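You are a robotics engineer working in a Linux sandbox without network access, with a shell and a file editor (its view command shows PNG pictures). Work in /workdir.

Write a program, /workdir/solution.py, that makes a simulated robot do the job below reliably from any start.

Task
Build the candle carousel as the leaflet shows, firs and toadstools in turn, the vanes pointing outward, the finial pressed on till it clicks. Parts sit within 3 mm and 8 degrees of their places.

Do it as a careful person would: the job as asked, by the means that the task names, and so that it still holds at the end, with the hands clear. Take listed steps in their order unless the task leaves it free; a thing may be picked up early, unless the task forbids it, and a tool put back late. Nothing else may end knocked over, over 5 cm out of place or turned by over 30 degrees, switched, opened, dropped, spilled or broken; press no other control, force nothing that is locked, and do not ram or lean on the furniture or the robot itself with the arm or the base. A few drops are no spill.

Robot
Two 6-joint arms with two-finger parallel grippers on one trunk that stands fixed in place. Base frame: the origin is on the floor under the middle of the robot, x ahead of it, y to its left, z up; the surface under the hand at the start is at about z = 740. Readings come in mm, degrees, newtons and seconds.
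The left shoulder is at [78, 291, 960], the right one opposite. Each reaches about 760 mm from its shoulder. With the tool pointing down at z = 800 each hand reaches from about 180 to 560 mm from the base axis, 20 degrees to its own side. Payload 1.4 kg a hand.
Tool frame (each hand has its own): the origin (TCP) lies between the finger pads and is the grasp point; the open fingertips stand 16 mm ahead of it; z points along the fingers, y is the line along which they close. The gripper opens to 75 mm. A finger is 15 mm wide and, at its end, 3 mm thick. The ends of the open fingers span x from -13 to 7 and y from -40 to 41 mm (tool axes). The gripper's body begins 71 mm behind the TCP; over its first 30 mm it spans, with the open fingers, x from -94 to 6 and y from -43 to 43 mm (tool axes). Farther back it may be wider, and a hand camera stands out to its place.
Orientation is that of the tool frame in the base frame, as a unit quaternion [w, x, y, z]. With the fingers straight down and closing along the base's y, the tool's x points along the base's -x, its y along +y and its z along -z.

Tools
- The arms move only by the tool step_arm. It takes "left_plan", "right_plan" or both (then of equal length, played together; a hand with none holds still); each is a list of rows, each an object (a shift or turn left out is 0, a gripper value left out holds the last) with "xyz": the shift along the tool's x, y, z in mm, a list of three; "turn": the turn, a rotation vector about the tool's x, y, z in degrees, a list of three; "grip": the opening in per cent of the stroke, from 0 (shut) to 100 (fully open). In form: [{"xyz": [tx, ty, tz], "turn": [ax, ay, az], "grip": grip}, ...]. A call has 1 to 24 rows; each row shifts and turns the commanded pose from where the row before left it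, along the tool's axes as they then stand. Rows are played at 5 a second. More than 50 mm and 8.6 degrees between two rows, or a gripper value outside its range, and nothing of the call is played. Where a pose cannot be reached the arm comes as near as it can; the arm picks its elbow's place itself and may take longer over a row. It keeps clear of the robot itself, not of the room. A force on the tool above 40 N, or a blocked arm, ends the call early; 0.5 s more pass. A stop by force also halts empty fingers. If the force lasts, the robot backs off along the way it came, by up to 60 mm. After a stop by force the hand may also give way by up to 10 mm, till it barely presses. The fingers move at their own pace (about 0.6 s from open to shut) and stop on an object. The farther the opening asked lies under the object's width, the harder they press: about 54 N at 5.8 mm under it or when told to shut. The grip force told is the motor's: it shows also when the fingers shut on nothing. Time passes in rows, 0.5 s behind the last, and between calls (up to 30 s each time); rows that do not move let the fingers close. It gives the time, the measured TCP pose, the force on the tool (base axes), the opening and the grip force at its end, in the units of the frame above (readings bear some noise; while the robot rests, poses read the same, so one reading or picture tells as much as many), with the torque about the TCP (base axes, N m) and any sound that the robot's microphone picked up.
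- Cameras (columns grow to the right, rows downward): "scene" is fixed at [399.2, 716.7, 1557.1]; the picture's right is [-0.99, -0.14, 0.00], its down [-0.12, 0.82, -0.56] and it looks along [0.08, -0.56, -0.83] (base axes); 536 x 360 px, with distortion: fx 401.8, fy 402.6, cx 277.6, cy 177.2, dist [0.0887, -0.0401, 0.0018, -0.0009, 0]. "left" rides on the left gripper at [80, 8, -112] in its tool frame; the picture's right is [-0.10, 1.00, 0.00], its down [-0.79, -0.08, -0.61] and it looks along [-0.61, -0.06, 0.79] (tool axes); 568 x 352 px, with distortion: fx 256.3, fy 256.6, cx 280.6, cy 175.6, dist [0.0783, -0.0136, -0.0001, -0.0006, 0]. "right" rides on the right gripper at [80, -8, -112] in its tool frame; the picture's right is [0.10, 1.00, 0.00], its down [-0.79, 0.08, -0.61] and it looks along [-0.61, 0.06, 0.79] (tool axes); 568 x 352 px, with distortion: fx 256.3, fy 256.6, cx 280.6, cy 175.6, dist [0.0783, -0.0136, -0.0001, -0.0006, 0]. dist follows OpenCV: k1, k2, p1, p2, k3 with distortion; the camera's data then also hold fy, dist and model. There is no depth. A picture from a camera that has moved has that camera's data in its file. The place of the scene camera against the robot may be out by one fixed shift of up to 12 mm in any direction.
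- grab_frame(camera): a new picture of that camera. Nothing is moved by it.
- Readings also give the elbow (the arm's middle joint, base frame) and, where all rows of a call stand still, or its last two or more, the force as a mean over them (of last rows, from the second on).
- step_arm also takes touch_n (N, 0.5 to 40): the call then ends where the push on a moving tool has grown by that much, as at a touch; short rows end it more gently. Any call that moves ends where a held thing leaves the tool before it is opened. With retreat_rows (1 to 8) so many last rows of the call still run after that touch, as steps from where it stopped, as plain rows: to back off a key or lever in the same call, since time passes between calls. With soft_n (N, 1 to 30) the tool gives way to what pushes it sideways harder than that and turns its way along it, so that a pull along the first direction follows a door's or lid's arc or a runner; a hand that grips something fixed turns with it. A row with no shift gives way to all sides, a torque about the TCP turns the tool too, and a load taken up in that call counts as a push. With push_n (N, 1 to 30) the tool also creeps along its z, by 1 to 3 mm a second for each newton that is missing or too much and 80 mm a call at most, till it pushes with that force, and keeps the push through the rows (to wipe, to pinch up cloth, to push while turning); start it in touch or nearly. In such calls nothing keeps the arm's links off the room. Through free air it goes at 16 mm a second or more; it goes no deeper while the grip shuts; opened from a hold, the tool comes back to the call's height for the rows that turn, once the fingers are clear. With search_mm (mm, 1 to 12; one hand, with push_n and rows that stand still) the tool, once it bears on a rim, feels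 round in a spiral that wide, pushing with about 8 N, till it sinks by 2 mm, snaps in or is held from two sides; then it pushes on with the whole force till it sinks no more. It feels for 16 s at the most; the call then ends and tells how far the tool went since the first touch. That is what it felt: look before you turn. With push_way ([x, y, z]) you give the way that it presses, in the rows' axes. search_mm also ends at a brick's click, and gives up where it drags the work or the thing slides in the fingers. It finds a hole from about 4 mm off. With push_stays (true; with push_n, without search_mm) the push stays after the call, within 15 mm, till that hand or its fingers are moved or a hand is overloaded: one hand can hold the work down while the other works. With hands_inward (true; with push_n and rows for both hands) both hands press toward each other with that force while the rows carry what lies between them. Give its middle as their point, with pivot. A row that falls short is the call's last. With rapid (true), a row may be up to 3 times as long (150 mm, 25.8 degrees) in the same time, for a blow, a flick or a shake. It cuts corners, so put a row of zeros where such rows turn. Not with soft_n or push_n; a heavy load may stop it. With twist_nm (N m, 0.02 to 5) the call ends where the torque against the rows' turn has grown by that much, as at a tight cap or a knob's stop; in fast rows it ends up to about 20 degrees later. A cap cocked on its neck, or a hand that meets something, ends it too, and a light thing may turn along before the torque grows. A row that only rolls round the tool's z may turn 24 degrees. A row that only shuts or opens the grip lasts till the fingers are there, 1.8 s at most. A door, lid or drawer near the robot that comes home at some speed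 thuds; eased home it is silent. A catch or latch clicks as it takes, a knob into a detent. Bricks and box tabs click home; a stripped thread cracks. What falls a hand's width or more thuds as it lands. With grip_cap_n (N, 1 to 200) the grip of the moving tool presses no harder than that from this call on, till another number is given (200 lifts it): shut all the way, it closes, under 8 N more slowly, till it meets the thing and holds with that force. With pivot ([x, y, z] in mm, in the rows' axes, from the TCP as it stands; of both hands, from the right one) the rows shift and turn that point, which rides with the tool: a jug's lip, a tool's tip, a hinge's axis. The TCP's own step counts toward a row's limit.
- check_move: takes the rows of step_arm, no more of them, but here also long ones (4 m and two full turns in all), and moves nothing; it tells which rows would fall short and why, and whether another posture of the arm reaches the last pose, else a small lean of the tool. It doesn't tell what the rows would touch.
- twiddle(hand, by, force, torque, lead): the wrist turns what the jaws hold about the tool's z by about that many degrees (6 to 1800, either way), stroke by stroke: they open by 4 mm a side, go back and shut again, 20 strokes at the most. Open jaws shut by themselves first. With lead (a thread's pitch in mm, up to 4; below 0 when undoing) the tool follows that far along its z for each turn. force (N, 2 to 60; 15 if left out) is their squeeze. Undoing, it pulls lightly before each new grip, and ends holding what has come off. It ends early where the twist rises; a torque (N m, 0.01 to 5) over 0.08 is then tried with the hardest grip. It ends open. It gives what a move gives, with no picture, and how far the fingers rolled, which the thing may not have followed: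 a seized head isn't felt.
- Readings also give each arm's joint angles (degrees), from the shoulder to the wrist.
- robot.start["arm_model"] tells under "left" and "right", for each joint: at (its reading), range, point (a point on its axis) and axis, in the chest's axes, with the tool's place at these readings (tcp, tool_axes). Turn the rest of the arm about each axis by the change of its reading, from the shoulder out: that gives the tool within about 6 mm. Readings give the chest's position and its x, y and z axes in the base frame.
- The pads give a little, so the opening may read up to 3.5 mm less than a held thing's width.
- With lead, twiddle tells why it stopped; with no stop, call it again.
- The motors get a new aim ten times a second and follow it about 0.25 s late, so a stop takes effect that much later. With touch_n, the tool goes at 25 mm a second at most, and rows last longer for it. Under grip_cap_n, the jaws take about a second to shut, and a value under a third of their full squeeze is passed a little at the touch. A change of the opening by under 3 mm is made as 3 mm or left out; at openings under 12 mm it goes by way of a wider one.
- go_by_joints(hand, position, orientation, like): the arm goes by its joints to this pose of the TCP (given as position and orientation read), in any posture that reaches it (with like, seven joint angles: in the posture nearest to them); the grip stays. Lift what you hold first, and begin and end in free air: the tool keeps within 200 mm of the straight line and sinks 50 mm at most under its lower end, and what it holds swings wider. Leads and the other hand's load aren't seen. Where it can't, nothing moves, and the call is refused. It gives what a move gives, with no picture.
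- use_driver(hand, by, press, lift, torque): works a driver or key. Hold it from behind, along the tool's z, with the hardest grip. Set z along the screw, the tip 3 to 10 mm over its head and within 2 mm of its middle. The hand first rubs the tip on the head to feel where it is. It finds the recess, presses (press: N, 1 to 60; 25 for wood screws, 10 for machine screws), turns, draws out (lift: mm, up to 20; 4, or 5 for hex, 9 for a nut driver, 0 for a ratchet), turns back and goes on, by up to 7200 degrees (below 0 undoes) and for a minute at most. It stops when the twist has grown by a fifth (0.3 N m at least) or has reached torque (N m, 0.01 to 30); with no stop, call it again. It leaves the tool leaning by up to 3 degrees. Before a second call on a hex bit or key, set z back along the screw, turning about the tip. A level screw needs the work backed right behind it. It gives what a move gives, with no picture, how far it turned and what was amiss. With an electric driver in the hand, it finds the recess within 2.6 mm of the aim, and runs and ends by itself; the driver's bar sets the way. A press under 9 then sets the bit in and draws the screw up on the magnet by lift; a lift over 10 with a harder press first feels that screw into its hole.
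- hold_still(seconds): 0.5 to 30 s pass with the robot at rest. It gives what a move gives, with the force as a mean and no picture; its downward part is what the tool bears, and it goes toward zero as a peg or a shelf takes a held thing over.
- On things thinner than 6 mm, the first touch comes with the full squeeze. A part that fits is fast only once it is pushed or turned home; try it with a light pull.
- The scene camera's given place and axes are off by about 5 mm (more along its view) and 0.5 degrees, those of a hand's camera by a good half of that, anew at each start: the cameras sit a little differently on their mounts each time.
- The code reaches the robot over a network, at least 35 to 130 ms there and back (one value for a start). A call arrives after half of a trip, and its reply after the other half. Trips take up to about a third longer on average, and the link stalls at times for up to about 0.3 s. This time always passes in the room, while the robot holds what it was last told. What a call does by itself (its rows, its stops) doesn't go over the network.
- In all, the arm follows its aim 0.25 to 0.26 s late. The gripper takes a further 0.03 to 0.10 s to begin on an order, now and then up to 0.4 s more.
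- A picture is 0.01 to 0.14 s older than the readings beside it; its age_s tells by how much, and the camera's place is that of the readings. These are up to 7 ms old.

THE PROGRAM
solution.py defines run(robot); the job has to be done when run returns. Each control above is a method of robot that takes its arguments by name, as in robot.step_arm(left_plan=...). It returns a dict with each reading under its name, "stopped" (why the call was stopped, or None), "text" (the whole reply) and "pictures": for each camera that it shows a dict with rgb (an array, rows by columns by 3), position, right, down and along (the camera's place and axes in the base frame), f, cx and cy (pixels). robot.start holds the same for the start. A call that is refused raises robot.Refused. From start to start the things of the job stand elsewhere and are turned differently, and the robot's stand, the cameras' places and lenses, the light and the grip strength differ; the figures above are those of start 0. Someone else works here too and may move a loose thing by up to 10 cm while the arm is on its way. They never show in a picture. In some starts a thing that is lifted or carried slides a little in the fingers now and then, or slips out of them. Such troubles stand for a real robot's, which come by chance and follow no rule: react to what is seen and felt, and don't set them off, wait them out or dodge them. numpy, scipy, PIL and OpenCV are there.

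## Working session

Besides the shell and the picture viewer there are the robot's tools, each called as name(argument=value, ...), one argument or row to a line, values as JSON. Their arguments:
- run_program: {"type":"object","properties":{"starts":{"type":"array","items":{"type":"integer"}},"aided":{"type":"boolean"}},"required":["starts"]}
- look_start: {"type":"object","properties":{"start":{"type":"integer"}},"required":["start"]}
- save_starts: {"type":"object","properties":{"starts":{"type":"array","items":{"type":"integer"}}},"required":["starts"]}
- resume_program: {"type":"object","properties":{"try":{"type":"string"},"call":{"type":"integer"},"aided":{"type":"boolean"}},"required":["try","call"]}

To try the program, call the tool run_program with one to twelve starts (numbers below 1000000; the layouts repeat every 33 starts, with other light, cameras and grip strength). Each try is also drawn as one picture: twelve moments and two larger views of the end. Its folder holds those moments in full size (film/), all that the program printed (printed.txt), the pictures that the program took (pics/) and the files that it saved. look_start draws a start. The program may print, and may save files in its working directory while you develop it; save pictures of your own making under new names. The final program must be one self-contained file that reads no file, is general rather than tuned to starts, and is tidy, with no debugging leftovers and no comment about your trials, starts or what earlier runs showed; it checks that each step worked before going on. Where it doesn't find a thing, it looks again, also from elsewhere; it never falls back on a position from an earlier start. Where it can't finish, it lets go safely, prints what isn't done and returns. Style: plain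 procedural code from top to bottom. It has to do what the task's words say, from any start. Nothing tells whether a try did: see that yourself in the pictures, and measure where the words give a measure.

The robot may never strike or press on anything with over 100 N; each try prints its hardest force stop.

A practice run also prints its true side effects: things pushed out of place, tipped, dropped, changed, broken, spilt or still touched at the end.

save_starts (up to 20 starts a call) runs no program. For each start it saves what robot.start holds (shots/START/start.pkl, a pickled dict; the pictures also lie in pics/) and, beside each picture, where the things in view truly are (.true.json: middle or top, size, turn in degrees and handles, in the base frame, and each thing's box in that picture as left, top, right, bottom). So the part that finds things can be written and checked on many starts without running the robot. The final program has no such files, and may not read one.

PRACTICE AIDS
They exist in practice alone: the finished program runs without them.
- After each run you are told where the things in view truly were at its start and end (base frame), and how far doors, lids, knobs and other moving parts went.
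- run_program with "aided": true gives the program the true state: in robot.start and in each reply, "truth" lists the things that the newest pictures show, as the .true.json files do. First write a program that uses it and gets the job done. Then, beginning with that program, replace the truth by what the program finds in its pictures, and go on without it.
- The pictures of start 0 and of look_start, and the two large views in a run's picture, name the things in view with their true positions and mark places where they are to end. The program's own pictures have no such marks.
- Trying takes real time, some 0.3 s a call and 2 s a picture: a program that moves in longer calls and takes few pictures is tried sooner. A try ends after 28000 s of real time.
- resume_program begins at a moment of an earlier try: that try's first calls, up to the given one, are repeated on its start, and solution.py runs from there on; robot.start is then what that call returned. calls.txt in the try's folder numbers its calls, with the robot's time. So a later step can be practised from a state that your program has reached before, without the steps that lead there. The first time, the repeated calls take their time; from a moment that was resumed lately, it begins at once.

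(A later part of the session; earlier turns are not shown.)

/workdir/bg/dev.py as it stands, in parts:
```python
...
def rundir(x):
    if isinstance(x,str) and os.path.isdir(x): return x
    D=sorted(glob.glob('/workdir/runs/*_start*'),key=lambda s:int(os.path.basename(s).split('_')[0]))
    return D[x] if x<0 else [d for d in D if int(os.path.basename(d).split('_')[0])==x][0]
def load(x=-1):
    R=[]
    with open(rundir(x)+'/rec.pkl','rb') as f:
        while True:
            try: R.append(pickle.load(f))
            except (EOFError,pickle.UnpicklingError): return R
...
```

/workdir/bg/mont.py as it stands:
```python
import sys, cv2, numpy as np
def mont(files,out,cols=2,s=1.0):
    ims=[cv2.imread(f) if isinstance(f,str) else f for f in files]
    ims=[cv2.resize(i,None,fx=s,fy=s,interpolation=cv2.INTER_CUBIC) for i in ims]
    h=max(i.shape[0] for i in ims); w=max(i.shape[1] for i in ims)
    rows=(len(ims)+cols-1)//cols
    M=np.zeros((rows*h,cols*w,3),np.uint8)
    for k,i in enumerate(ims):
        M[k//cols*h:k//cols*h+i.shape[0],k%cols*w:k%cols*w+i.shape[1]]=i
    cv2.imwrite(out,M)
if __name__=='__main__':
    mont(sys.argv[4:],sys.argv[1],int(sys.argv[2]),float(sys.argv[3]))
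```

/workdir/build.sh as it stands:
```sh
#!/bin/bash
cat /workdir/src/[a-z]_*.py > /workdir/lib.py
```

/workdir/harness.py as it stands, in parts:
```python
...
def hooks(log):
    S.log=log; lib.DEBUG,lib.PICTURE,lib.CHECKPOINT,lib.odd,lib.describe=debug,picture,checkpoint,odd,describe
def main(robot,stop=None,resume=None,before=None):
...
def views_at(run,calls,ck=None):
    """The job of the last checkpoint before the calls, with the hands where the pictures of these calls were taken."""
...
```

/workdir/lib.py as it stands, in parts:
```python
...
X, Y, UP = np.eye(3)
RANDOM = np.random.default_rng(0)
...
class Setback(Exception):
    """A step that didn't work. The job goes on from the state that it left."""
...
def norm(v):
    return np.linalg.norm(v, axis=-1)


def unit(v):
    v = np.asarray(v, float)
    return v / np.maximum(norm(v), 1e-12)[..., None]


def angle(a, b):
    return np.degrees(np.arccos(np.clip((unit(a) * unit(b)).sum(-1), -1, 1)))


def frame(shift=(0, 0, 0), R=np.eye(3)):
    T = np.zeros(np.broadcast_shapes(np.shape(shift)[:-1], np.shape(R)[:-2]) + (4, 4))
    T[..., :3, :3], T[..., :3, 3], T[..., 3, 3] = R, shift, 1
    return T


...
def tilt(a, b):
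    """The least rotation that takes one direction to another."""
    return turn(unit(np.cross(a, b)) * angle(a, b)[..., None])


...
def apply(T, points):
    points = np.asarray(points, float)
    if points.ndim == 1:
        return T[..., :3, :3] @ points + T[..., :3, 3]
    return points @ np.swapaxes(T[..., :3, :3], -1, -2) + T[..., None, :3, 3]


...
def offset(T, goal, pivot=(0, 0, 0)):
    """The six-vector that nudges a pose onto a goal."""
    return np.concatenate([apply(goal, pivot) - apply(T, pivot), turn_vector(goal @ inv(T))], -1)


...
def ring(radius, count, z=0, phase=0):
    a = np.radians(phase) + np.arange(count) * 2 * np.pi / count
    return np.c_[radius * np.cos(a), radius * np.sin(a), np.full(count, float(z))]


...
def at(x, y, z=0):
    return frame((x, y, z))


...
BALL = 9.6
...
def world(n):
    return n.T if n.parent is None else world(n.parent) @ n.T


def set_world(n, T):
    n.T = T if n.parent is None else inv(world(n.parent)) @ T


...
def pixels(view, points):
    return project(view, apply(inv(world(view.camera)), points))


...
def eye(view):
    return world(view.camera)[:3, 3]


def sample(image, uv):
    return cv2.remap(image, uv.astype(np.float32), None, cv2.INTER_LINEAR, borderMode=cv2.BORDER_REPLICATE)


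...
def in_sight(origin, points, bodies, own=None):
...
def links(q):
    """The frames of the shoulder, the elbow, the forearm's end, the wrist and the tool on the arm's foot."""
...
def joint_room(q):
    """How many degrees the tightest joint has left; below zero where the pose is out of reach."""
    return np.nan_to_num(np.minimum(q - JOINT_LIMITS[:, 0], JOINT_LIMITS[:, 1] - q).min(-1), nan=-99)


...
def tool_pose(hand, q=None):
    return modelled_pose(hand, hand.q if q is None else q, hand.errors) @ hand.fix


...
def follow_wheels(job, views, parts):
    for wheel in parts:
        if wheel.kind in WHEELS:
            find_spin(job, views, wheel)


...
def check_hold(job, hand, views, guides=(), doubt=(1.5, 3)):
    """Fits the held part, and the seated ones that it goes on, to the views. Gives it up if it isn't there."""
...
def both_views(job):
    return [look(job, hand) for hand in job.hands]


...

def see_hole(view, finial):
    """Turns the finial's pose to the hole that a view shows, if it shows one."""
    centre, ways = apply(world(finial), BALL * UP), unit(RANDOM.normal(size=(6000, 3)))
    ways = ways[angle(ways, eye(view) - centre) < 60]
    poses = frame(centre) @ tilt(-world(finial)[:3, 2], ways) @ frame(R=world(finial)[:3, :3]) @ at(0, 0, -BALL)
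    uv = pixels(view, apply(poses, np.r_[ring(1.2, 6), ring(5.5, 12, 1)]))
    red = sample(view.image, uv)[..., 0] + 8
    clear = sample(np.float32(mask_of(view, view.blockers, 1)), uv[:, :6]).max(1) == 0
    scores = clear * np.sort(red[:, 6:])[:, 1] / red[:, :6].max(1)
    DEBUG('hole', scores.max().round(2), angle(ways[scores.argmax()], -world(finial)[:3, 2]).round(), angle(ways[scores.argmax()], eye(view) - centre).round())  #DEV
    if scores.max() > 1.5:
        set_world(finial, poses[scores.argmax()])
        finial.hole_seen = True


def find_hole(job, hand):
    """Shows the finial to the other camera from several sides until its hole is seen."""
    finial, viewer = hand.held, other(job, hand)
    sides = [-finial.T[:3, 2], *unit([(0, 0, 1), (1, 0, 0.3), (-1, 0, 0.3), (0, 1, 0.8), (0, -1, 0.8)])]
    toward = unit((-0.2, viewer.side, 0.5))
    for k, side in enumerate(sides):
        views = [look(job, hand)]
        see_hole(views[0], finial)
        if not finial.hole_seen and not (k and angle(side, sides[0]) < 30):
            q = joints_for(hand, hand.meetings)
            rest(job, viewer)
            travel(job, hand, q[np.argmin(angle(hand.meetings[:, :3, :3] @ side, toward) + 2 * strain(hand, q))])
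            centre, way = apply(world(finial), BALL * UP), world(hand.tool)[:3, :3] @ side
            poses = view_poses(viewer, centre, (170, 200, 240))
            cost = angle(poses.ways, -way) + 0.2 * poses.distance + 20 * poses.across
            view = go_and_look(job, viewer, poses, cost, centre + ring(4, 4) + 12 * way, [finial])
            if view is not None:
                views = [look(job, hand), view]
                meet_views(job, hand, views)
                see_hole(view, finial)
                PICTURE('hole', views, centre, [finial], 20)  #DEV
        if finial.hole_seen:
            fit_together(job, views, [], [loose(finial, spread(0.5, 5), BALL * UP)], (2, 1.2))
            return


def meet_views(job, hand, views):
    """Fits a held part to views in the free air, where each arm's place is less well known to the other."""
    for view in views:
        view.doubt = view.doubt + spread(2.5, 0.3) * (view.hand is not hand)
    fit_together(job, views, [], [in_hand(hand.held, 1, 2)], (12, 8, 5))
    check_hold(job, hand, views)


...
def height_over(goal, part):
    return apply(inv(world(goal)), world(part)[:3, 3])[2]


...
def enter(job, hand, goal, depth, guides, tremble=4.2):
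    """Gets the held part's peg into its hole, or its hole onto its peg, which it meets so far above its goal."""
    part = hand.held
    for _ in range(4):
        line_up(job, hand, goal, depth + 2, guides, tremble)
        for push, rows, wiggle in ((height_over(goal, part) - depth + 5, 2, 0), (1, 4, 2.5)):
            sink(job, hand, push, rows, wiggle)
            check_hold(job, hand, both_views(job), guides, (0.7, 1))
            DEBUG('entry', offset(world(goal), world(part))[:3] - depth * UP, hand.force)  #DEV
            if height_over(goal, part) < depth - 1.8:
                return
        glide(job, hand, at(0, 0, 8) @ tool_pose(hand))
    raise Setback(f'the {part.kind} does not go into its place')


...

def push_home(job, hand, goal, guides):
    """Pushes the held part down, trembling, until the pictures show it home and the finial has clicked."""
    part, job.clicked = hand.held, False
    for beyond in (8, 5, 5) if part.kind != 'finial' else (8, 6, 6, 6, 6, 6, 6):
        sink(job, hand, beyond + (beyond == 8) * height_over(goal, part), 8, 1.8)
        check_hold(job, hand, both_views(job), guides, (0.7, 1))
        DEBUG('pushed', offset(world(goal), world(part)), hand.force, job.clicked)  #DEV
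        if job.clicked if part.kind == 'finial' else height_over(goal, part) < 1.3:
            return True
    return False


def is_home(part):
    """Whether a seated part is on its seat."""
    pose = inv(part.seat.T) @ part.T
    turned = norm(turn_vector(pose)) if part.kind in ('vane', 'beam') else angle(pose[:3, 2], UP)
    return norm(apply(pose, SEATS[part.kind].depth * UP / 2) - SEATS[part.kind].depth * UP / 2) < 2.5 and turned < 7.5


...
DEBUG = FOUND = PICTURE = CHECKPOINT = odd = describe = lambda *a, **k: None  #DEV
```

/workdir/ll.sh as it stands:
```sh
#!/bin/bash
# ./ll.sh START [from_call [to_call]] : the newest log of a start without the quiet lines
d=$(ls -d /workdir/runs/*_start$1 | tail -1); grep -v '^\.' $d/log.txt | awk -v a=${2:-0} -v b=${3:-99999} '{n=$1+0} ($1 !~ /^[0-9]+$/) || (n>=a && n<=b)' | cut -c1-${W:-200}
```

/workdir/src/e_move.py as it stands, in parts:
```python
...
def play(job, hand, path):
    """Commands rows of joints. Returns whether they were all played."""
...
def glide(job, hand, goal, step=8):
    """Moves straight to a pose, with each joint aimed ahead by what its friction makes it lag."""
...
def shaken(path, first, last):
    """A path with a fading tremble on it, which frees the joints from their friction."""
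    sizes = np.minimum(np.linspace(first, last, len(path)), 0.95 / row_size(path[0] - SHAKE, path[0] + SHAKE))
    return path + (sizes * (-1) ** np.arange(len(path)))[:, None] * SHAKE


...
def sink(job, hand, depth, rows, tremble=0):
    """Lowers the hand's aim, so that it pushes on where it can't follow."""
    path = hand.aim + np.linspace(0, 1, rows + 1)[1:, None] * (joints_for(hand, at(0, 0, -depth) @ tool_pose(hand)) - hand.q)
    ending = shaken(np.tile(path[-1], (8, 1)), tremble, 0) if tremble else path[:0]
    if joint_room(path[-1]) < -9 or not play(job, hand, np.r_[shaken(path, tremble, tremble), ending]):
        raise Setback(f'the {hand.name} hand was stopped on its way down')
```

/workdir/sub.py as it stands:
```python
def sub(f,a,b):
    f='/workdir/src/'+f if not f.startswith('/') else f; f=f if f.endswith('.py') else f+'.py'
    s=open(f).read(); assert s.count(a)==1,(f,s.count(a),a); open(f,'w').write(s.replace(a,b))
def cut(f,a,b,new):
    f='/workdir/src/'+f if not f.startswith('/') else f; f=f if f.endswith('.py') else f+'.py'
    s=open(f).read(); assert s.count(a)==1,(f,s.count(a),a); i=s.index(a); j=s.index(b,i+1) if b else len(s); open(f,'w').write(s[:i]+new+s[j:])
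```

```bash
cd /workdir; ./ll.sh 93 | cut -c1-170; cat > t.py <<'E'
from dev import *
def jac(q):
    P=links(q+0.01*np.eye(7,6,-1))[-1]; J=offset(P[:1],P[1:]).T/0.01   # mm/deg, deg/deg
    return np.r_[J[:3]*57.3/1000,J[3:]]
L=pickle.load(open(rundir(-1)+'/stiff.pkl','rb'))
D=np.array([np.radians(a-q) for F,a,q,W in L]); Tq=np.array([-jac(q).T@W for F,a,q,W in L])
for j in range(6):
    A=np.c_[D[:,j],np.repeat(np.eye(3),10,0)]; k=np.linalg.lstsq(A,Tq[:,j],rcond=None)[0]; print(j,k,np.std(A@k-Tq[:,j]).round(2),np.std(Tq[:,j]).round(2))
E
python3 t.py
```

```text
 988 (0, 0, -3) [0.3 -0.2 1.3 -1.7 0.1 0.1] [-0.3 0.7 -1. 1.9 -0.2 -0.2] [-0.3 -0.3 -0.4 -0. -0.1 0. ]
 990 (0, 0, -6) [0.3 0.3 1.4 -1.3 0. 0.1] [-0.3 0.7 -0.7 1.6 -0.2 -0.1] [0. -0.8 1.7 -0. 0. -0. ]
 992 (0, 0, -10) [0.3 0.9 1.9 -1.2 -0.1 -0. ] [-0.3 0.8 -0.7 1.7 -0.2 -0.1] [1.1 0.1 4.7 -0. 0.1 0. ]
 994 (3, 0, -10) [0.3 0.4 1.1 -3.6 -0.2 0.2] [-0.3 0.9 -0.9 1.8 -0.2 -0.3] [-0.2 -0.7 2.4 -0. 0.1 0. ]
 996 (-3, 0, -10) [0.6 1.4 2.7 0.9 -0. 0.1] [-0.5 0.8 -0.5 1.7 -0.3 -0.3] [2.3 0. 7.6 -0. 0. -0. ]
 998 (0, 3, -10) [0.7 0.9 1.9 -1.2 1.3 0.6] [-0.1 0.8 -0.7 1.6 -0.1 -0.3] [0.2 -1.9 4.5 -0. -0. 0. ]
 1000 (0, -3, -10) [0.2 0.8 2.1 -1.3 -1.6 -0.4] [-0.8 0.9 -0.9 1.8 -0.3 -0.1] [1.1 1.8 5.4 0. 0.1 -0. ]
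 1002 (0, 0, -15) [0.3 1.6 2.5 -0.9 -0.1 -0.1] [-0.3 1. -0.7 1.6 -0.4 -0.1] [1.5 0.2 9.2 0. 0.1 0. ]
 1004 (0, 0, -20) [0.4 2.4 3. -0.5 -0.3 -0.1] [-0.4 1.1 -0.6 1.4 -0.4 -0.1] [0.9 0.2 13.9 -0. 0.1 0. ]
 1006 (0, 0, -5) [0.3 0. 1.4 -1.7 0.1 -0. ] [-0.3 0.9 -0.8 2. -0.3 -0. ] [0.8 0.1 1. 0. 0.1 0. ]
 1012 (0, 0, -3) [0.5 0.6 1.6 -1.9 -0.2 0.4] [-0.5 -0.1 -1.2 2.7 0.4 -0.4] [-0.5 -0.2 0.4 0. -0. 0. ]
 1014 (0, 0, -6) [0.6 1.1 1.9 -0.8 0. 0.3] [-0.6 -0.1 -1. 2.5 0.5 -0.4] [-0.1 0.1 2.7 -0. -0. 0. ]
 1016 (0, 0, -10) [0.4 1.7 2.2 0.9 0.7 0.1] [-0.4 0. -0.7 2. 0. -0.2] [-0.7 0.3 6.3 -0. 0. -0. ]
 1018 (3, 0, -10) [0.3 1.2 1.5 -1.5 0.9 0.3] [-0.2 0.1 -1. 2.4 0. -0.1] [-2.5 0.3 5.5 -0. 0. 0. ]
 1019 text ["left hand out of reach, approached as far as the arm can: row 3 (row 3: the arm would meet the robot's body; short by 10.0 mm and 2.0 degrees)"]
 1019 STOP left None ["left hand out of reach, approached as far as the arm can: row 3 (row 3: the arm would meet the robot's body; short by 10.0 mm and 2.0 degrees)"]
 1021 (-3, 0, -10) [-0.2 -0.3 0. 0.6 0.1 -0.3] [-0.4 -0.7 -0.8 2.5 -0. -0.4] [0.9 0.8 -0.6 -0. -0.1 0. ]
 1023 (0, 3, -10) [-0.1 2. 0.9 2.4 2.9 0.5] [0.7 -0.3 0.7 0.6 -0.6 -0.3] [-2.3 -0.8 14.2 -0. 0.1 0. ]
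 1025 (0, -3, -10) [-0.7 2. 0.9 2.1 0.1 -0. ] [0.1 -0.3 0.6 0.7 -0.8 -0.4] [-3.7 4.4 15.6 -0.1 0.1 -0. ]
 1026 text ["left hand out of reach, approached as far as the arm can: row 2 (row 2: the arm would meet the robot's body; short by 6.0 mm and 1.0 degrees)"]
 1026 STOP left None ["left hand out of reach, approached as far as the arm can: row 2 (row 2: the arm would meet the robot's body; short by 6.0 mm and 1.0 degrees)"]
 1028 (0, 0, -15) [-0.2 -0.5 -0.1 0.8 -0.1 -0.2] [0.4 -1. 0.5 1.3 -0.8 -0. ] [1. 0.1 -1.7 -0. -0. -0. ]
 1029 text ["left hand out of reach, approached as far as the arm can: row 2 (row 2: the arm would meet the robot's body; short by 10.0 mm and 2.0 degrees)"]
 1029 STOP left None ["left hand out of reach, approached as far as the arm can: row 2 (row 2: the arm would meet the robot's body; short by 10.0 mm and 2.0 degrees)"]
 1031 (0, 0, -20) [-0.1 -0.5 -0.2 0.6 -0.1 -0.1] [0.4 -1.4 0.7 1.7 -0.7 -0.1] [0.1 -0.5 -1.3 0. 0. 0. ]
 1033 (0, 0, -5) [-0.4 1.6 0.3 -0.4 1.2 0.3] [0.4 -0.8 0.5 1.9 -0.8 -0.4] [-5.6 1.6 14.9 -0.1 0.2 -0. ]
 1039 (0, 0, -3) [-0.1 0.7 0.2 1.9 0.5 -0.1] [0.1 0. 0.4 -0.7 -0.3 0.1] [-0.5 -0.8 2.7 -0. 0. -0.1]
 1041 (0, 0, -6) [-0.1 1.3 0.6 3.2 1. 0. ] [0.1 0.2 0.4 -0.9 -0.6 -0.1] [-1.7 -0.2 6.1 -0. 0. 0.1]
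 1043 (0, 0, -10) [-0.1 2.2 1.3 5. 1.2 0.1] [0.1 0.4 0.5 -1.2 -0.5 -0.3] [-1.4 -0.3 8.9 -0. 0. -0. ]
 1045 (3, 0, -10) [-0.2 1.8 0.5 2.8 1.4 0.3] [0.1 0.3 0.3 -0.9 -0.8 -0.3] [-1.6 1.5 9.4 -0.1 0.1 -0. ]
 1047 (-3, 0, -10) [-0.1 2.5 1.8 7.3 1.5 -0.1] [0.1 0.4 0.9 -1.7 -0.8 -0.1] [1. -0.5 10.6 -0.1 0. -0. ]
 1049 (0, 3, -10) [0.2 2.1 1.1 4.7 2.9 0.5] [0.6 0.4 0.5 -1.1 -0.7 -0.3] [-2.4 -0.9 9.3 -0.1 0. -0. ]
 1051 (0, -3, -10) [-0.7 2.2 1.5 5.2 -0.1 -0.4] [-0.1 0.4 0.5 -1.1 -0.8 -0. ] [-1.8 1.5 11.1 0. 0. 0. ]
 1053 (0, 0, -15) [-0.2 3.2 1.9 7.3 2. -0.2] [0.2 0.6 0.8 -1.6 -1. -0. ] [-2.2 0.8 14.1 -0.1 -0. -0. ]
 1055 (0, 0, -20) [-0.2 4.2 2.7 9.5 2.3 0.2] [0.2 0.9 0.9 -1.8 -1.1 -0.4] [-2.5 0.9 18.2 -0.1 0. -0. ]
 1057 (0, 0, -5) [-0.2 1.1 0.6 2.6 1. 0.1] [0.2 0.2 0.3 -0.7 -0.7 -0.2] [-1.7 -0.1 5.9 -0.1 0. 0. ]
 1058 stopped early
 1058 END 800s
0 [36.57 -0.19 -0.11  0.  ] 0.22 0.29
1 [71.56  0.2  -0.15  0.35] 0.35 1.47
2 [45.31 -0.47 -0.24  0.7 ] 0.57 0.95
3 [10.52  0.39  0.12 -0.03] 0.15 0.48
4 [10.3  -0.   -0.01 -0.03] 0.1 0.2
5 [10.52 -0.01  0.   -0.01] 0.04 0.06
```

```bash
cd /workdir; python3 - <<'E'
from sub import *
cut('i_track','def see_hole(','def find_hole(','''def see_hole(view, finial):
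    """Turns the finial's pose to its hole, if a view shows that: a dark spot in an evenly lit flat."""
    centre, ways = apply(world(finial), BALL * UP), unit(RANDOM.normal(size=(12000, 3)))
    ways = ways[angle(ways, eye(view) - centre) < 55]
    poses = frame(centre) @ tilt(-world(finial)[:3, 2], ways) @ frame(R=world(finial)[:3, :3]) @ at(0, 0, -BALL)
    red = sample(view.image, pixels(view, apply(poses, np.r_[ring(1.3, 6), ring(4.8, 12)])))[..., 0] + 8
    flat = np.sort(red[:, 6:])
    scores = in_sight(eye(view), poses[:, :3, 3], view.blockers[:3]) * flat[:, 1] ** 2 / flat[:, -2] / red[:, :6].max(1)
    DEBUG('hole', scores.max().round(2), angle(ways[scores.argmax()], -world(finial)[:3, 2]).round(), angle(ways[scores.argmax()], eye(view) - centre).round())  #DEV
    if scores.max() > 1.45:
        set_world(finial, poses[scores.argmax()])
        finial.hole_seen = True


''')
open('/workdir/src/e_move.py','a').write('''

STIFFNESS = np.array([80, 80, 80, 10, 10, 10]) * np.pi / 180


def strain_for(q, force):
    """How many degrees beyond where they stand the joints are aimed to push straight down with a force."""
    heights = links(q[..., None, :] + 0.01 * np.eye(7, 6, -1))[-1][..., 2, 3]
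    return force * np.degrees(heights[..., :1] - heights[..., 1:]) / 10 / STIFFNESS


def press(job, hand, aim):
    """Moves the aim of a hand that bears on something, with a fading tremble."""
    path = np.r_[np.linspace(hand.aim, aim, 7)[1:], np.tile(aim, (8, 1))]
    if joint_room(aim) < -9 or not play(job, hand, shaken(path, 2.5, 0)):
        raise Setback(f'the {hand.name} hand cannot push any harder')
''')
cut('j_steps','def push_home(','def is_home(','''def push_home(job, hand, goal, guides):
    """Pushes the held part down, ever harder, until the pictures show it home or the finial has clicked."""
    part, job.clicked = hand.held, False
    sink(job, hand, height_over(goal, part) + 2, 8, 1.8)
    easy = hand.aim
    for force in (3, 6, 9) if part.kind != 'finial' else (4, 8, 12, 16, 20, 24, 28, 32):
        press(job, hand, easy + strain_for(hand.q, force))
        check_hold(job, hand, both_views(job), guides, (0.7, 1))
        DEBUG('pushed', force, offset(world(goal), world(part)), hand.force, job.clicked, hand.q.round())  #DEV
        home = job.clicked if part.kind == 'finial' else height_over(goal, part) < 1.3
        if home or norm(offset(world(goal), world(part))[:2]) > 3:
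            break
    press(job, hand, easy)
    return home


''')
sub('j_steps','''        glide(job, hand, at(0, 0, 8) @ tool_pose(hand))
    raise''','''        glide(job, hand, at(0, 0, 8) @ tool_pose(hand))
        follow_wheels(job, both_views(job), guides)
    raise''')
E
./build.sh; cat > t.py <<'E'
import harness
from harness import *
hooks(sys.stdout); lib.DEBUG=lambda *a,**k: a[0]=='hole' and print(a[1:],end=' ')
print(strain_for(np.array([0,10,10,50,0,0.]),10))
for run,ck,pairs in (('runs/022_start93','ck0995.pkl',[(1001,1002),(1008,1009),(1015,1016)]),('runs/022_start66','ck1094.pkl',[(1100,1101),(1106,1107),(1113,1114)]),('runs/022_start66','ck1057.pkl',[(1063,1064)])):
  for calls in pairs:
    job,V=views_at(run,calls,ck); h=[h for h in job.hands if h.held][0]; f=h.held; V.sort(key=lambda v:v.hand is not h)
    f.T=frame(np.array([-6,0,8.]))@f.T
    meet_views(job,h,V); T=f.T
    for v in V: f.T=T; see_hole(v,f)
    print(apply(f.T,BALL*UP))
E
python3 t.py
```

```text
[ 0.    2.42  2.09  2.34 -0.   -0.  ]
(np.float32(0.75), np.float64(89.0), np.float64(26.0)) (np.float32(2.32), np.float64(2.0), np.float64(3.0)) [-2.57  0.32 11.58]
(np.float32(0.88), np.float64(76.0), np.float64(41.0)) (np.float32(3.89), np.float64(2.0), np.float64(34.0)) [-2.45  0.29 11.24]
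(np.float32(0.64), np.float64(70.0), np.float64(46.0)) (np.float32(2.71), np.float64(5.0), np.float64(34.0)) [-2.44  0.21 11.39]
(np.float32(0.72), np.float64(63.0), np.float64(54.0)) (np.float32(2.48), np.float64(2.0), np.float64(5.0)) [-4.08  0.32 13.01]
(np.float32(0.75), np.float64(64.0), np.float64(55.0)) (np.float32(2.86), np.float64(1.0), np.float64(29.0)) [-3.53  0.04 12.55]
(np.float32(0.58), np.float64(67.0), np.float64(54.0)) (np.float32(2.07), np.float64(4.0), np.float64(34.0)) [-3.99  0.13 12.94]
(np.float32(0.36), np.float64(74.0), np.float64(55.0)) (np.float32(2.5), np.float64(2.0), np.float64(5.0)) [-3.5  -0.15 14.34]
```

```bash
cd /workdir; cat > solution.py <<'E'
import sys; sys.path.insert(0,'/workdir')
import harness
from harness import *
n=[0]
def stop(job): n[0]+=1; return n[0]>3
def run(robot):
    harness.main(robot,resume='/workdir/runs/022_start93/ck0981.pkl',stop=stop)
E
```

```text
(no output)
```

resume_program(
  try="022_start93",
  call=981,
)

```text
start 93: the program ran to its end; ended at 2105 s after 151 calls; force stops 0; side effects: carousel finial is still touched; picture: runs/024_start93/film.png
truly, at the start (base frame, mm): spindle turntable middle [474.0, 266.0, 824.0], turned -90.0 degrees; fir figure middle [523.0, 453.0, 776.0], turned 171.0 degrees; toadstool figure middle [328.0, 385.0, 769.0], turned -105.0 degrees; fir figure middle [413.0, 379.0, 776.0], turned 93.0 degrees; toadstool figure middle [234.0, -15.0, 769.0], turned -105.0 degrees; turned pillar middle [474.0, 419.0, 810.0], turned -90.0 degrees; turned pillar middle [474.0, 363.0, 810.0], turned -90.0 degrees; top beam middle [289.0, 331.0, 753.0], turned -90.0 degrees; small candle middle [274.0, 141.0, 780.0], turned -90.0 degrees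; small candle middle [274.0, 91.0, 780.0], turned -90.0 degrees; small candle middle [274.0, 41.0, 780.0], turned -90.0 degrees; small candle middle [274.0, -9.0, 780.0], turned -90.0 degrees; fan hub middle [257.0, -123.0, 773.0], turned -60.0 degrees; fan vane middle [374.0, -134.0, 764.0], turned -90.0 degrees; fan vane middle [440.0, -134.0, 764.0], turned -90.0 degrees; fan vane middle [599.0, -99.0, 750.0], turned -65.0 degrees
truly, at the end (base frame, mm): spindle turntable middle [439.0, 65.0, 832.0], turned -123.0 degrees; fir figure middle [445.0, 33.0, 810.0], turned 178.0 degrees; toadstool figure middle [470.0, 72.0, 802.0], turned -127.0 degrees; fir figure middle [432.0, 98.0, 811.0], turned 6.0 degrees; toadstool figure middle [406.0, 59.0, 805.0], turned 102.0 degrees; turned pillar middle [438.0, -3.0, 814.0], turned -120.0 degrees; turned pillar middle [438.0, 133.0, 814.0], turned -130.0 degrees; top beam middle [440.0, 65.0, 867.0], turned 90.0 degrees; small candle middle [383.0, 119.0, 798.0], turned -110.0 degrees; small candle middle [490.0, 120.0, 798.0], turned -69.0 degrees; small candle middle [384.0, 12.0, 798.0], turned -60.0 degrees; fan hub middle [443.0, 63.0, 911.0], turned -65.0 degrees; fan vane middle [407.0, 11.0, 910.0], turned -125.0 degrees; fan vane middle [381.0, 68.0, 916.0], turned 175.0 degrees; fan vane middle [479.0, 115.0, 912.0], turned 56.0 degrees; fan vane middle [416.0, 120.0, 917.0], turned 115.0 degrees
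Setback: the finial does not go home
Setback: the finial does not go home
```

```bash
cd /workdir; ./ll.sh 93 | cut -c1-170; cat bg/tp?.txt
```

```text
 981 -- 0s cpu2 149MB 19 seated
 981 fetch ['finial'] ('finial', 'right', 15, 0, 'at[4.23 -1.54 17.39] w24 tilt30', ([-103., -398., 9.]), 0)
 985 before finial 0.79 53 True [0.6 -0.5 0.5 -0.1 -0. 0. ]
 991 reached finial 0.8 [-0.7 0.2 -0.7]
 994 hold finial [(0.81)] 39 22.4 [-0.2 0.1 -0.9 -0.1 -0.1 -0. ]
 994 -- 15s cpu5 149MB 19 seated
 995 hold finial [(0.82)] 39 22.4 [0.2 -0. -0.4 -0. 0.1 -0. ]
 996 hole 0.8 70.0 54.0
 1000 look left [((0.0), 0), ((0.0), 0)] [0. 0. 0. 0. 0. 0.]
 1001 look right [((0.0), 0), ((0.0), 61)] [0. 0. 0. 0. 0. 0.]
 1001 hold finial [(0.7), (0.62)] 102 22.4 [-0.3 0.2 0.3 -0. -0.5 0.3]
 1001 hole 2.51 4.0 5.0
 1001 deliver finial right 1.1 None
 1007 hold finial [(0.84), (0.26)] 52 22.4 [-0.1 -0. 0.3 -0. -0.2 0.1]
 1007 hold finial [(0.86), (0.31)] 52 22.4 [0.3 -0. -0.4 0.1 0.1 0.1]
 1014 line_up [2.1 -1. -0.2] [-0.6 0.1 -0.6]
 1017 entry [-0.1 0.1 -6. ] [2.4 2.4 1.4]
 1021 pushed 4 [0.7 0. 2.1 -0. -0.3 0.3] [-1.4 -0.4 2.8] False [44. 38. -27. 47. 4. -7.]
 1024 pushed 8 [0.7 -0. 2.2 -0.2 0. 0.6] [-0.7 -1.6 5.9] False [44. 39. -27. 48. 4. -7.]
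 1027 pushed 12 [0.9 0.2 2. -0.1 -0.1 0.4] [-2.1 -1.1 10.1] False [44. 39. -27. 48. 4. -7.]
 1030 pushed 16 [0.9 0.2 1.9 -0.4 -0.7 0.4] [-2.1 -1.8 13.8] False [44. 39. -27. 48. 4. -7.]
 1031 text ['heard: snap']
 1033 pushed 20 [0.4 0.2 0.8 0.2 -0.6 0.1] [0.6 0.7 18.7] False [44. 39. -27. 48. 4. -7.]
 1036 pushed 24 [0.4 0.2 0.8 0.1 -0.6 0.4] [-0.5 -1.5 20.8] False [44. 39. -27. 49. 4. -7.]
 1039 pushed 28 [0.4 0.2 0.8 0.1 -0.6 0.4] [-1.2 -1.8 24.2] False [44. 39. -26. 48. 4. -7.]
 1042 pushed 32 [0.5 0.2 0.8 0.1 -0.6 0.4] [0.8 0.1 28.5] False [44. 39. -26. 48. 4. -7.]
 1044 SETBACK the finial does not go home
 1044 -- 124s cpu14 168MB 19 seated
 1045 look right [((0.06), 364), ((0.14), 1565)] [0. 0. 0. 0. 0. 0.]
 1045 hold finial [(0.83)] 39 22.4 [0.3 -0.1 -0.5 0. 0.2 -0. ]
 1045 deliver finial right 2.3 None
 1050 look right [((0.11), 411), ((0.1), 1586)] [0. 0. 0. 0. 0. 0.]
 1050 hold finial [(0.77), (0.09)] 53 22.4 [0.4 -0. -0.5 0. 0.3 -0. ]
 1050 spin hub 0.0 [0.2 0.2 0.2 0.2] 0.19
 1050 hold finial [(0.77), (0.11)] 52 22.4 [0.1 -0. -0.2 -0. 0.1 0. ]
 1054 look right [((0.13), 465), ((0.12), 1736)] [0. 0. 0. 0. 0. 0.]
 1058 look right [((0.1), 486), ((0.1), 1733)] [0. 0. 0. 0. 0. 0.]
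 1062 look right [((0.11), 512), ((0.11), 1686)] [0. 0. 0. 0. 0. 0.]
 1066 look right [((0.1), 529), ((0.12), 1719)] [0. 0. 0. 0. 0. 0.]
 1070 look right [((0.11), 546), ((0.13), 1747)] [0. 0. 0. 0. 0. 0.]
 1074 look right [((0.16), 543), ((0.12), 1790)] [0. 0. 0. 0. 0. 0.]
 1078 look right [((0.15), 556), ((0.12), 1764)] [0. 0. 0. 0. 0. 0.]
 1078 line_up [5.1 1.2 6. ] [1.7 -0.6 4.3] [1.5 -0.9 4.6] [0.7 -0.3 3.7] [0.5 0.2 2.5] [0.8 0.5 1.2] [0.7 0. -0.3]
 1081 look right [((0.12), 539), ((0.12), 1795)] [0. 0. 0. 0. 0. 0.]
 1081 entry [0.6 0.5 0.1] [2.1 1.6 5.8]
 1084 look right [((0.06), 535), ((0.12), 1764)] [0. 0. 0. 0. 0. 0.]
 1084 entry [-0.3 0.2 -0.8] [0.9 -0.3 4.7]
 1087 look right [((0.06), 507), ((0.12), 1804)] [0. 0. 0. 0. 0. 0.]
 1087 spin hub 0.0 [0.28 0.29 0.29 0.29] 0.29
 1091 look right [((0.05), 486), ((0.12), 1790)] [0. 0. 0. 0. 0. 0.]
 1091 hold finial [(0.06), (0.8)] 54 22.4 [-0.1 0.1 0.1 0. -0.1 0. ]
 1095 look right [((0.07), 444), ((0.1), 1621)] [0. 0. 0. 0. 0. 0.]
 1095 hold finial [(0.04), (0.81)] 58 22.4 [0. -0. -0. 0. 0. -0.]
 1099 look right [((0.07), 526), ((0.1), 1629)] [0. 0. 0. 0. 0. 0.]
 1099 hold finial [(0.04), (0.77)] 58 22.4 [-0. 0. 0.1 0. -0. -0. ]
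 1103 look right [((0.07), 509), ((0.13), 1654)] [0. 0. 0. 0. 0. 0.]
 1103 hold finial [(0.08), (0.78)] 58 22.4 [0.1 -0. -0.2 0. 0. -0. ]
 1107 look right [((0.04), 478), ((0.11), 1608)] [0. 0. 0. 0. 0. 0.]
 1111 look right [((0.03), 465), ((0.11), 1562)] [0. 0. 0. 0. 0. 0.]
 1111 hold finial [(0.3), (0.72)] 58 22.4 [-0. 0. 0.1 0. -0.1 -0. ]
 1115 look right [((0.02), 398), ((0.12), 1513)] [0. 0. 0. 0. 0. 0.]
 1115 line_up [2.3 -2.5 0.2] [0.9 -0.8 1.8] [1.2 1.2 -1. ] [1.3 1.4 -1.7] [0.4 0.9 -3.5] [0.6 1. -3.6] [0.7 1.3 -3.6]
 1118 look right [((0.02), 364), ((0.13), 1454)] [0. 0. 0. 0. 0. 0.]
 1118 entry [-0.2 1.2 -2.3] [1.9 2.1 1.2]
 1122 look right [((0.03), 375), ((0.14), 1452)] [0. 0. 0. 0. 0. 0.]
 1122 hold finial [(0.21), (0.75)] 58 22.4 [-0.2 0. 0.3 -0. -0. 0. ]
 1122 find_held [(0.58), (0.58)] [-0.7 -0. 1. -0.3 0.2 0.4]
 1122 pushed 4 [1.4 0.6 2.5 2.5 -8.6 2.2] [0.5 -0.4 6.2] False [43. 53. -54. 70. -7. 34.]
 1125 look right [((0.03), 353), ((0.12), 1468)] [0. 0. 0. 0. 0. 0.]
 1125 hold finial [(0.25), (0.7)] 57 22.4 [-0. 0. 0. -0. 0. 0.]
 1125 pushed 8 [2.4 0.8 3.7 0.7 -9.4 2.7] [1.5 1. 11.1] False [43. 52. -53. 70. -7. 34.]
 1128 look right [((0.03), 343), ((0.11), 1557)] [0. 0. 0. 0. 0. 0.]
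 1128 hold finial [(0.22), (0.72)] 56 22.4 [-0. -0. 0. -0. 0. 0.]
 1128 pushed 12 [2.4 0.8 3.7 0.4 -9.7 4.2] [-0.1 -0.5 11.9] False [43. 53. -55. 71. -7. 34.]
 1131 look right [((0.03), 344), ((0.12), 1560)] [0. 0. 0. 0. 0. 0.]
 1131 hold finial [(0.23), (0.7)] 55 22.4 [-0. -0. 0.1 -0. 0. 0. ]
 1131 pushed 16 [3. 0.8 3.2 0.5 -10.1 4.4] [0.2 0.3 17.3] False [43. 53. -54. 70. -7. 34.]
 1132 SETBACK the finial does not go home
 1132 -- 387s cpu39 189MB 19 seated
 1132 stopped early
 1132 END 387s
{'turntable': 35, 'fir': 131, 'toadstool': 111, 'pillar': 98, 'candle': 116, 'beam': 232, 'hub': 61, 'vane': 480, 'finial': 72}
0 [437.  66.]: tur l0 fir l4 l5 toa l2 l4 pil l0 l2 can r0 l0 r0 r1 bea l13 hub l2 van r10 r13 r22 rx40 rx41 T rx53 fin l6 85s
2 [390. 165.]: tur l1 fir l4 l7 toa l1 l2 pil l1 l2 can l0 l0 r1 r2 bea FAIL([([-114.0, 411.0, 1.0], 25)]) lx0 hub l1 van l7 l9 l11 l14 rx40 rxx69 fin l8 91s
4 [538.  17.]: tur l0 fir l8 l20 toa r2 l3 pil l2 l2 can l0 r0 l3 r4 bea lx40 hub l1 van r13 r15 rx37 rx39 rx49 T T T FAIL([([95.0, -181.0, 8.0], 22)]) lx0 fin r10 74s
6 [537.  17.]: tur l0 fir l7 l16 toa r2 l21 pil l1 l2 can l0 l0 l3 r4 bea lx40 hub l1 van r13 r14 rx42 rx45 T rx49 T T FAIL([([101.0, -290.0, 2.0], 23)]) lx0 fin r10 100s
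8 [538. 165.]: tur l0 fir l5 l7 toa r2 l8 pil l1 l2 can r0 l0 l1 l7 bea l18 hub l1 van l13 l27 rx44 rx45 T T FAIL([([-79.0, -338.0, 10.0], 72), ([103.0, -150.0, 4.0], 65)]) lx0 T FAIL([([103.0, -150.0, 4.0], 65)]) lx0 fin l6 63s
10 [537. 164.]: tur l1 fir l5 l9 toa r1 l8 pil l1 l2 can r0 l0 l1 r6 bea l10 hub l1 van l10 l14 rx45 rx45 rx46 T T T FAIL([([71.0, -342.0, 10.0], 72)]) lx0 fin l6 75s
12 [537.  14.]: tur l1 fir l6 l25 toa l4 l12 pil l1 l2 can r0 l0 l3 r4 bea lx40 hub l3 van r13 r14 rx39 rx44 rx46 rx66 fin r12 84s
14 [488.  65.]: tur l2 fir l5 l21 toa l2 r2 pil l1 l2 can l0 r0 l0 l2 bea l20 hub l1 van r13 r14 rx41 rx42 rx41 T T T FAIL([([108.0, -350.0, 1.0], 29)]) lx0 fin l7 76s
16 [538. -35.]: tur l0 fir l7 l18 toa l3 l11 pil l2 l4 can l0 l0 l3 r5 bea lx37 hub l1 van rx39 rx44 rx47 rx45 T rx49 T T FAIL([([132.0, -201.0, 5.0], 108)]) lx0 fin rxx71 129s
18 [537.  65.]: tur l0 fir l6 l17 toa l3 l5 pil l1 l2 can r0 l0 l3 r3 bea lx41 hub l1 van r14 rx42 rx45 rx63 T T T FAIL([([109.0, -355.0, 10.0], 73), ([125.0, -195.0, -0.0], 75)]) lx0 T FAIL([([125.0, -195.0, -0.0], 75)]) lx0 fin l7 86s
20 [487.  64.]: tur l1 fir l5 lx44 toa l1 r6 pil l1 l2 can r0 r0 l0 r3 bea l20 hub l1 van r11 r11 rx41 rx44 T rx49 T rx56 fin l7 123s
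22 [438. 116.]: tur l1 fir l5 l7 toa l3 l6 pil l0 l2 can r0 r0 l0 l0 bea l13 hub l1 van l11 r12 rx41 rx40 T T FAIL([([16.0, -323.0, 6.0], 38), ([121.0, -185.0, 1.0], 36)]) lx0 T FAIL([([121.0, -185.0, 1.0], 36)]) lx0 fin l6 82s
24 [587.  66.]: tur l0 fir l7 l18 toa r2 l3 pil l2 l2 can l0 r0 l7 r10 bea lx48 hub l1 van r14 rx40 rx39 rx47 T T T FAIL([([14.0, -151.0, 8.0], 9), ([104.0, -198.0, 1.0], 32)]) lx0 T FAIL([([104.0, -198.0, 1.0], 32)]) lx0 fin l10 65s
26 [538. 113.]: tur l3 fir l6 T l11 toa l2 l21 pil l0 l2 can l0 l0 l1 r3 bea l20 hub l1 van l14 r15 rx38 rx45 rx46 T T T FAIL([([-7.0, -156.0, 10.0], 73)]) lx0 fin l7 84s
28 [537.  66.]: tur l2 fir l8 T l13 toa l1 r6 pil l0 l2 can l0 r0 l3 r4 bea lx37 hub l1 van r13 rx40 rx40 rx47 T T rx43 T FAIL([([44.0, -403.0, 2.0], 45)]) lx0 fin r10 146s
30 [487. 117.]: tur l1 fir l6 l9 toa l2 r5 pil l0 l2 can r0 r0 l1 r3 bea lx40 hub l1 van r13 l14 r14 rx41 rx47 T T FAIL([([112.0, -244.0, 4.0], 56)]) lx0 fin l7 77s
32 [586.  15.]: tur l7 fir l9 T T T FAIL([([74.0, 274.0, 27.0], 0)]) lx0 toa l3 r9 pil l1 l3 can r0 r0 l7 r10 bea lx46 hub l1 van r14 r22 rx37 rx46 T rx57 T T T FAIL([([93.0, -205.0, 4.0], 37)]) lx0 fin r9 63s
{'turntable': 35, 'fir': 131, 'toadstool': 111, 'pillar': 98, 'candle': 116, 'beam': 232, 'hub': 61, 'vane': 480, 'finial': 72}
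1 [537.  14.]: tur l0 fir l7 l16 toa r1 l5 pil l0 l2 can r0 l0 l3 r4 bea lx41 hub l1 van r13 r15 r26 rx37 rx39 T T T FAIL([([-97.0, -302.0, 10.0], 72)]) lx0 fin r10 62s
3 [486. 165.]: tur l1 fir l4 l6 toa l3 l23 pil l1 l2 can l0 r0 l1 l1 bea l14 hub l1 van r13 l14 rx43 lx46 T lx48 T T FAIL([([103.0, -147.0, 2.0], 43)]) lx0 fin r8 69s
5 [588.  16.]: tur l1 fir l7 T l11 toa l1 T lxx66 pil l1 l2 can l0 r0 l8 r10 bea lx49 hub l1 van r13 r15 rx37 rx64 T T rx45 rx47 fin r15 146s
7 [439. 164.]: tur l0 fir l3 l7 toa l1 l5 pil l1 l2 can l0 r0 l0 r1 bea l13 hub l1 van l11 l19 rx38 rx42 lx48 T T FAIL([([30.0, -160.0, 10.0], 73)]) lx0 fin l6 75s
9 [488. 113.]: tur l0 fir l6 l8 toa l3 l4 pil l1 l2 can r0 r0 l0 l1 bea l16 hub l1 van l13 r15 rx42 rx43 rx46 T T T FAIL([([-201.0, -84.0, 10.0], 73)]) lx0 fin l6 74s
11 [488.  65.]: tur l0 fir l5 l6 toa l2 r3 pil l0 l2 can r0 r0 l1 r3 bea l18 hub l1 van r12 r13 r16 rx42 T FAIL([([-15.0, -338.0, 10.0], 73), ([-66.0, -207.0, 6.0], 33)]) lx0 T T FAIL([([-66.0, -207.0, 6.0], 33)]) lx0 fin l6 77s
13 [437.  66.]: tur l0 fir l4 l6 toa l2 r7 pil l0 l2 can r0 l0 r0 l1 bea l18 hub l0 van r12 r13 r18 rx43 rx59 T T FAIL([([90.0, -154.0, 12.0], 89)]) lx0 fin r6 80s
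15 [437.  65.]: tur l0 fir l4 l6 toa l2 l3 pil l1 l2 can l0 r0 r1 l1 bea l16 hub l1 van r10 r13 r13 rx40 T T FAIL([([124.0, -157.0, 2.0], 44)]) lx0 fin l8 80s
17 [489.  12.]: tur r0 fir l7 l9 toa l2 r5 pil l0 l2 can l0 l0 r0 l0 bea l23 hub l4 van r12 rx41 rx43 rx47 T T T rx61 T FAIL([([95.0, -163.0, 10.0], 72)]) lx0 fin r9 94s
19 [437. 113.]: tur l1 fir l4 l7 toa l3 l3 pil l1 l2 can r0 r0 l0 l1 bea l14 hub l1 van l13 l13 l16 rx41 rx41 rx42 fin l9 77s
21 [540. -32.]: tur l0 fir r7 l14 toa l2 r2 pil l1 l2 can r0 r0 l3 r4 bea lx35 hub r1 van r13 r15 r15 rx46 rx48 T T T FAIL([([135.0, -199.0, 5.0], 71)]) lx0 fin r8 76s
23 [538.  66.]: tur l0 fir l7 l10 toa l2 r4 pil l1 l2 can l0 l0 l3 r3 bea lx42 hub l1 van r13 r13 rx40 rx44 rx46 T rx56 fin r11 89s
25 [488.  15.]: tur l0 fir l5 l7 toa l1 r3 pil l0 l2 can r0 l0 r0 r0 bea l17 hub l1 van r13 r13 rx44 T FAIL([([-50.0, -342.0, 10.0], 73), ([95.0, -342.0, 4.0], 40), ([133.0, -164.0, -0.0], 71)]) lx0 T FAIL([([95.0, -342.0, 4.0], 40), ([133.0, -164.0, -0.0], 71)]) lx0 T FAIL([([133.0, -164.0, -0.0], 71)]) lx0 fin r8 96s
27 [438.  65.]: tur l1 fir l5 l7 toa l2 l4 pil l1 l2 can r0 r0 l0 l1 bea l15 hub l1 van r13 r13 rx37 rx39 rx42 rx45 fin r9 85s
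29 [487. -35.]: tur l0 fir l7 l13 toa r2 l4 pil l1 l3 can r0 l0 r0 l3 bea lx37 hub l1 van r13 r13 r16 rx44 rx44 T rx55 fin r6 103s
31 [542. -37.]: tur l0 fir l8 lx44 toa r2 l4 pil l0 l2 can l0 l0 r0 r24 bea lx48 hub l1 van r15 r15 rx42 rx55 T T FAIL([([67.0, -215.0, 8.0], 49), ([80.0, -356.0, 10.0], 72)]) lx0 T FAIL([([80.0, -356.0, 10.0], 72)]) lx0 fin r12 80s
```

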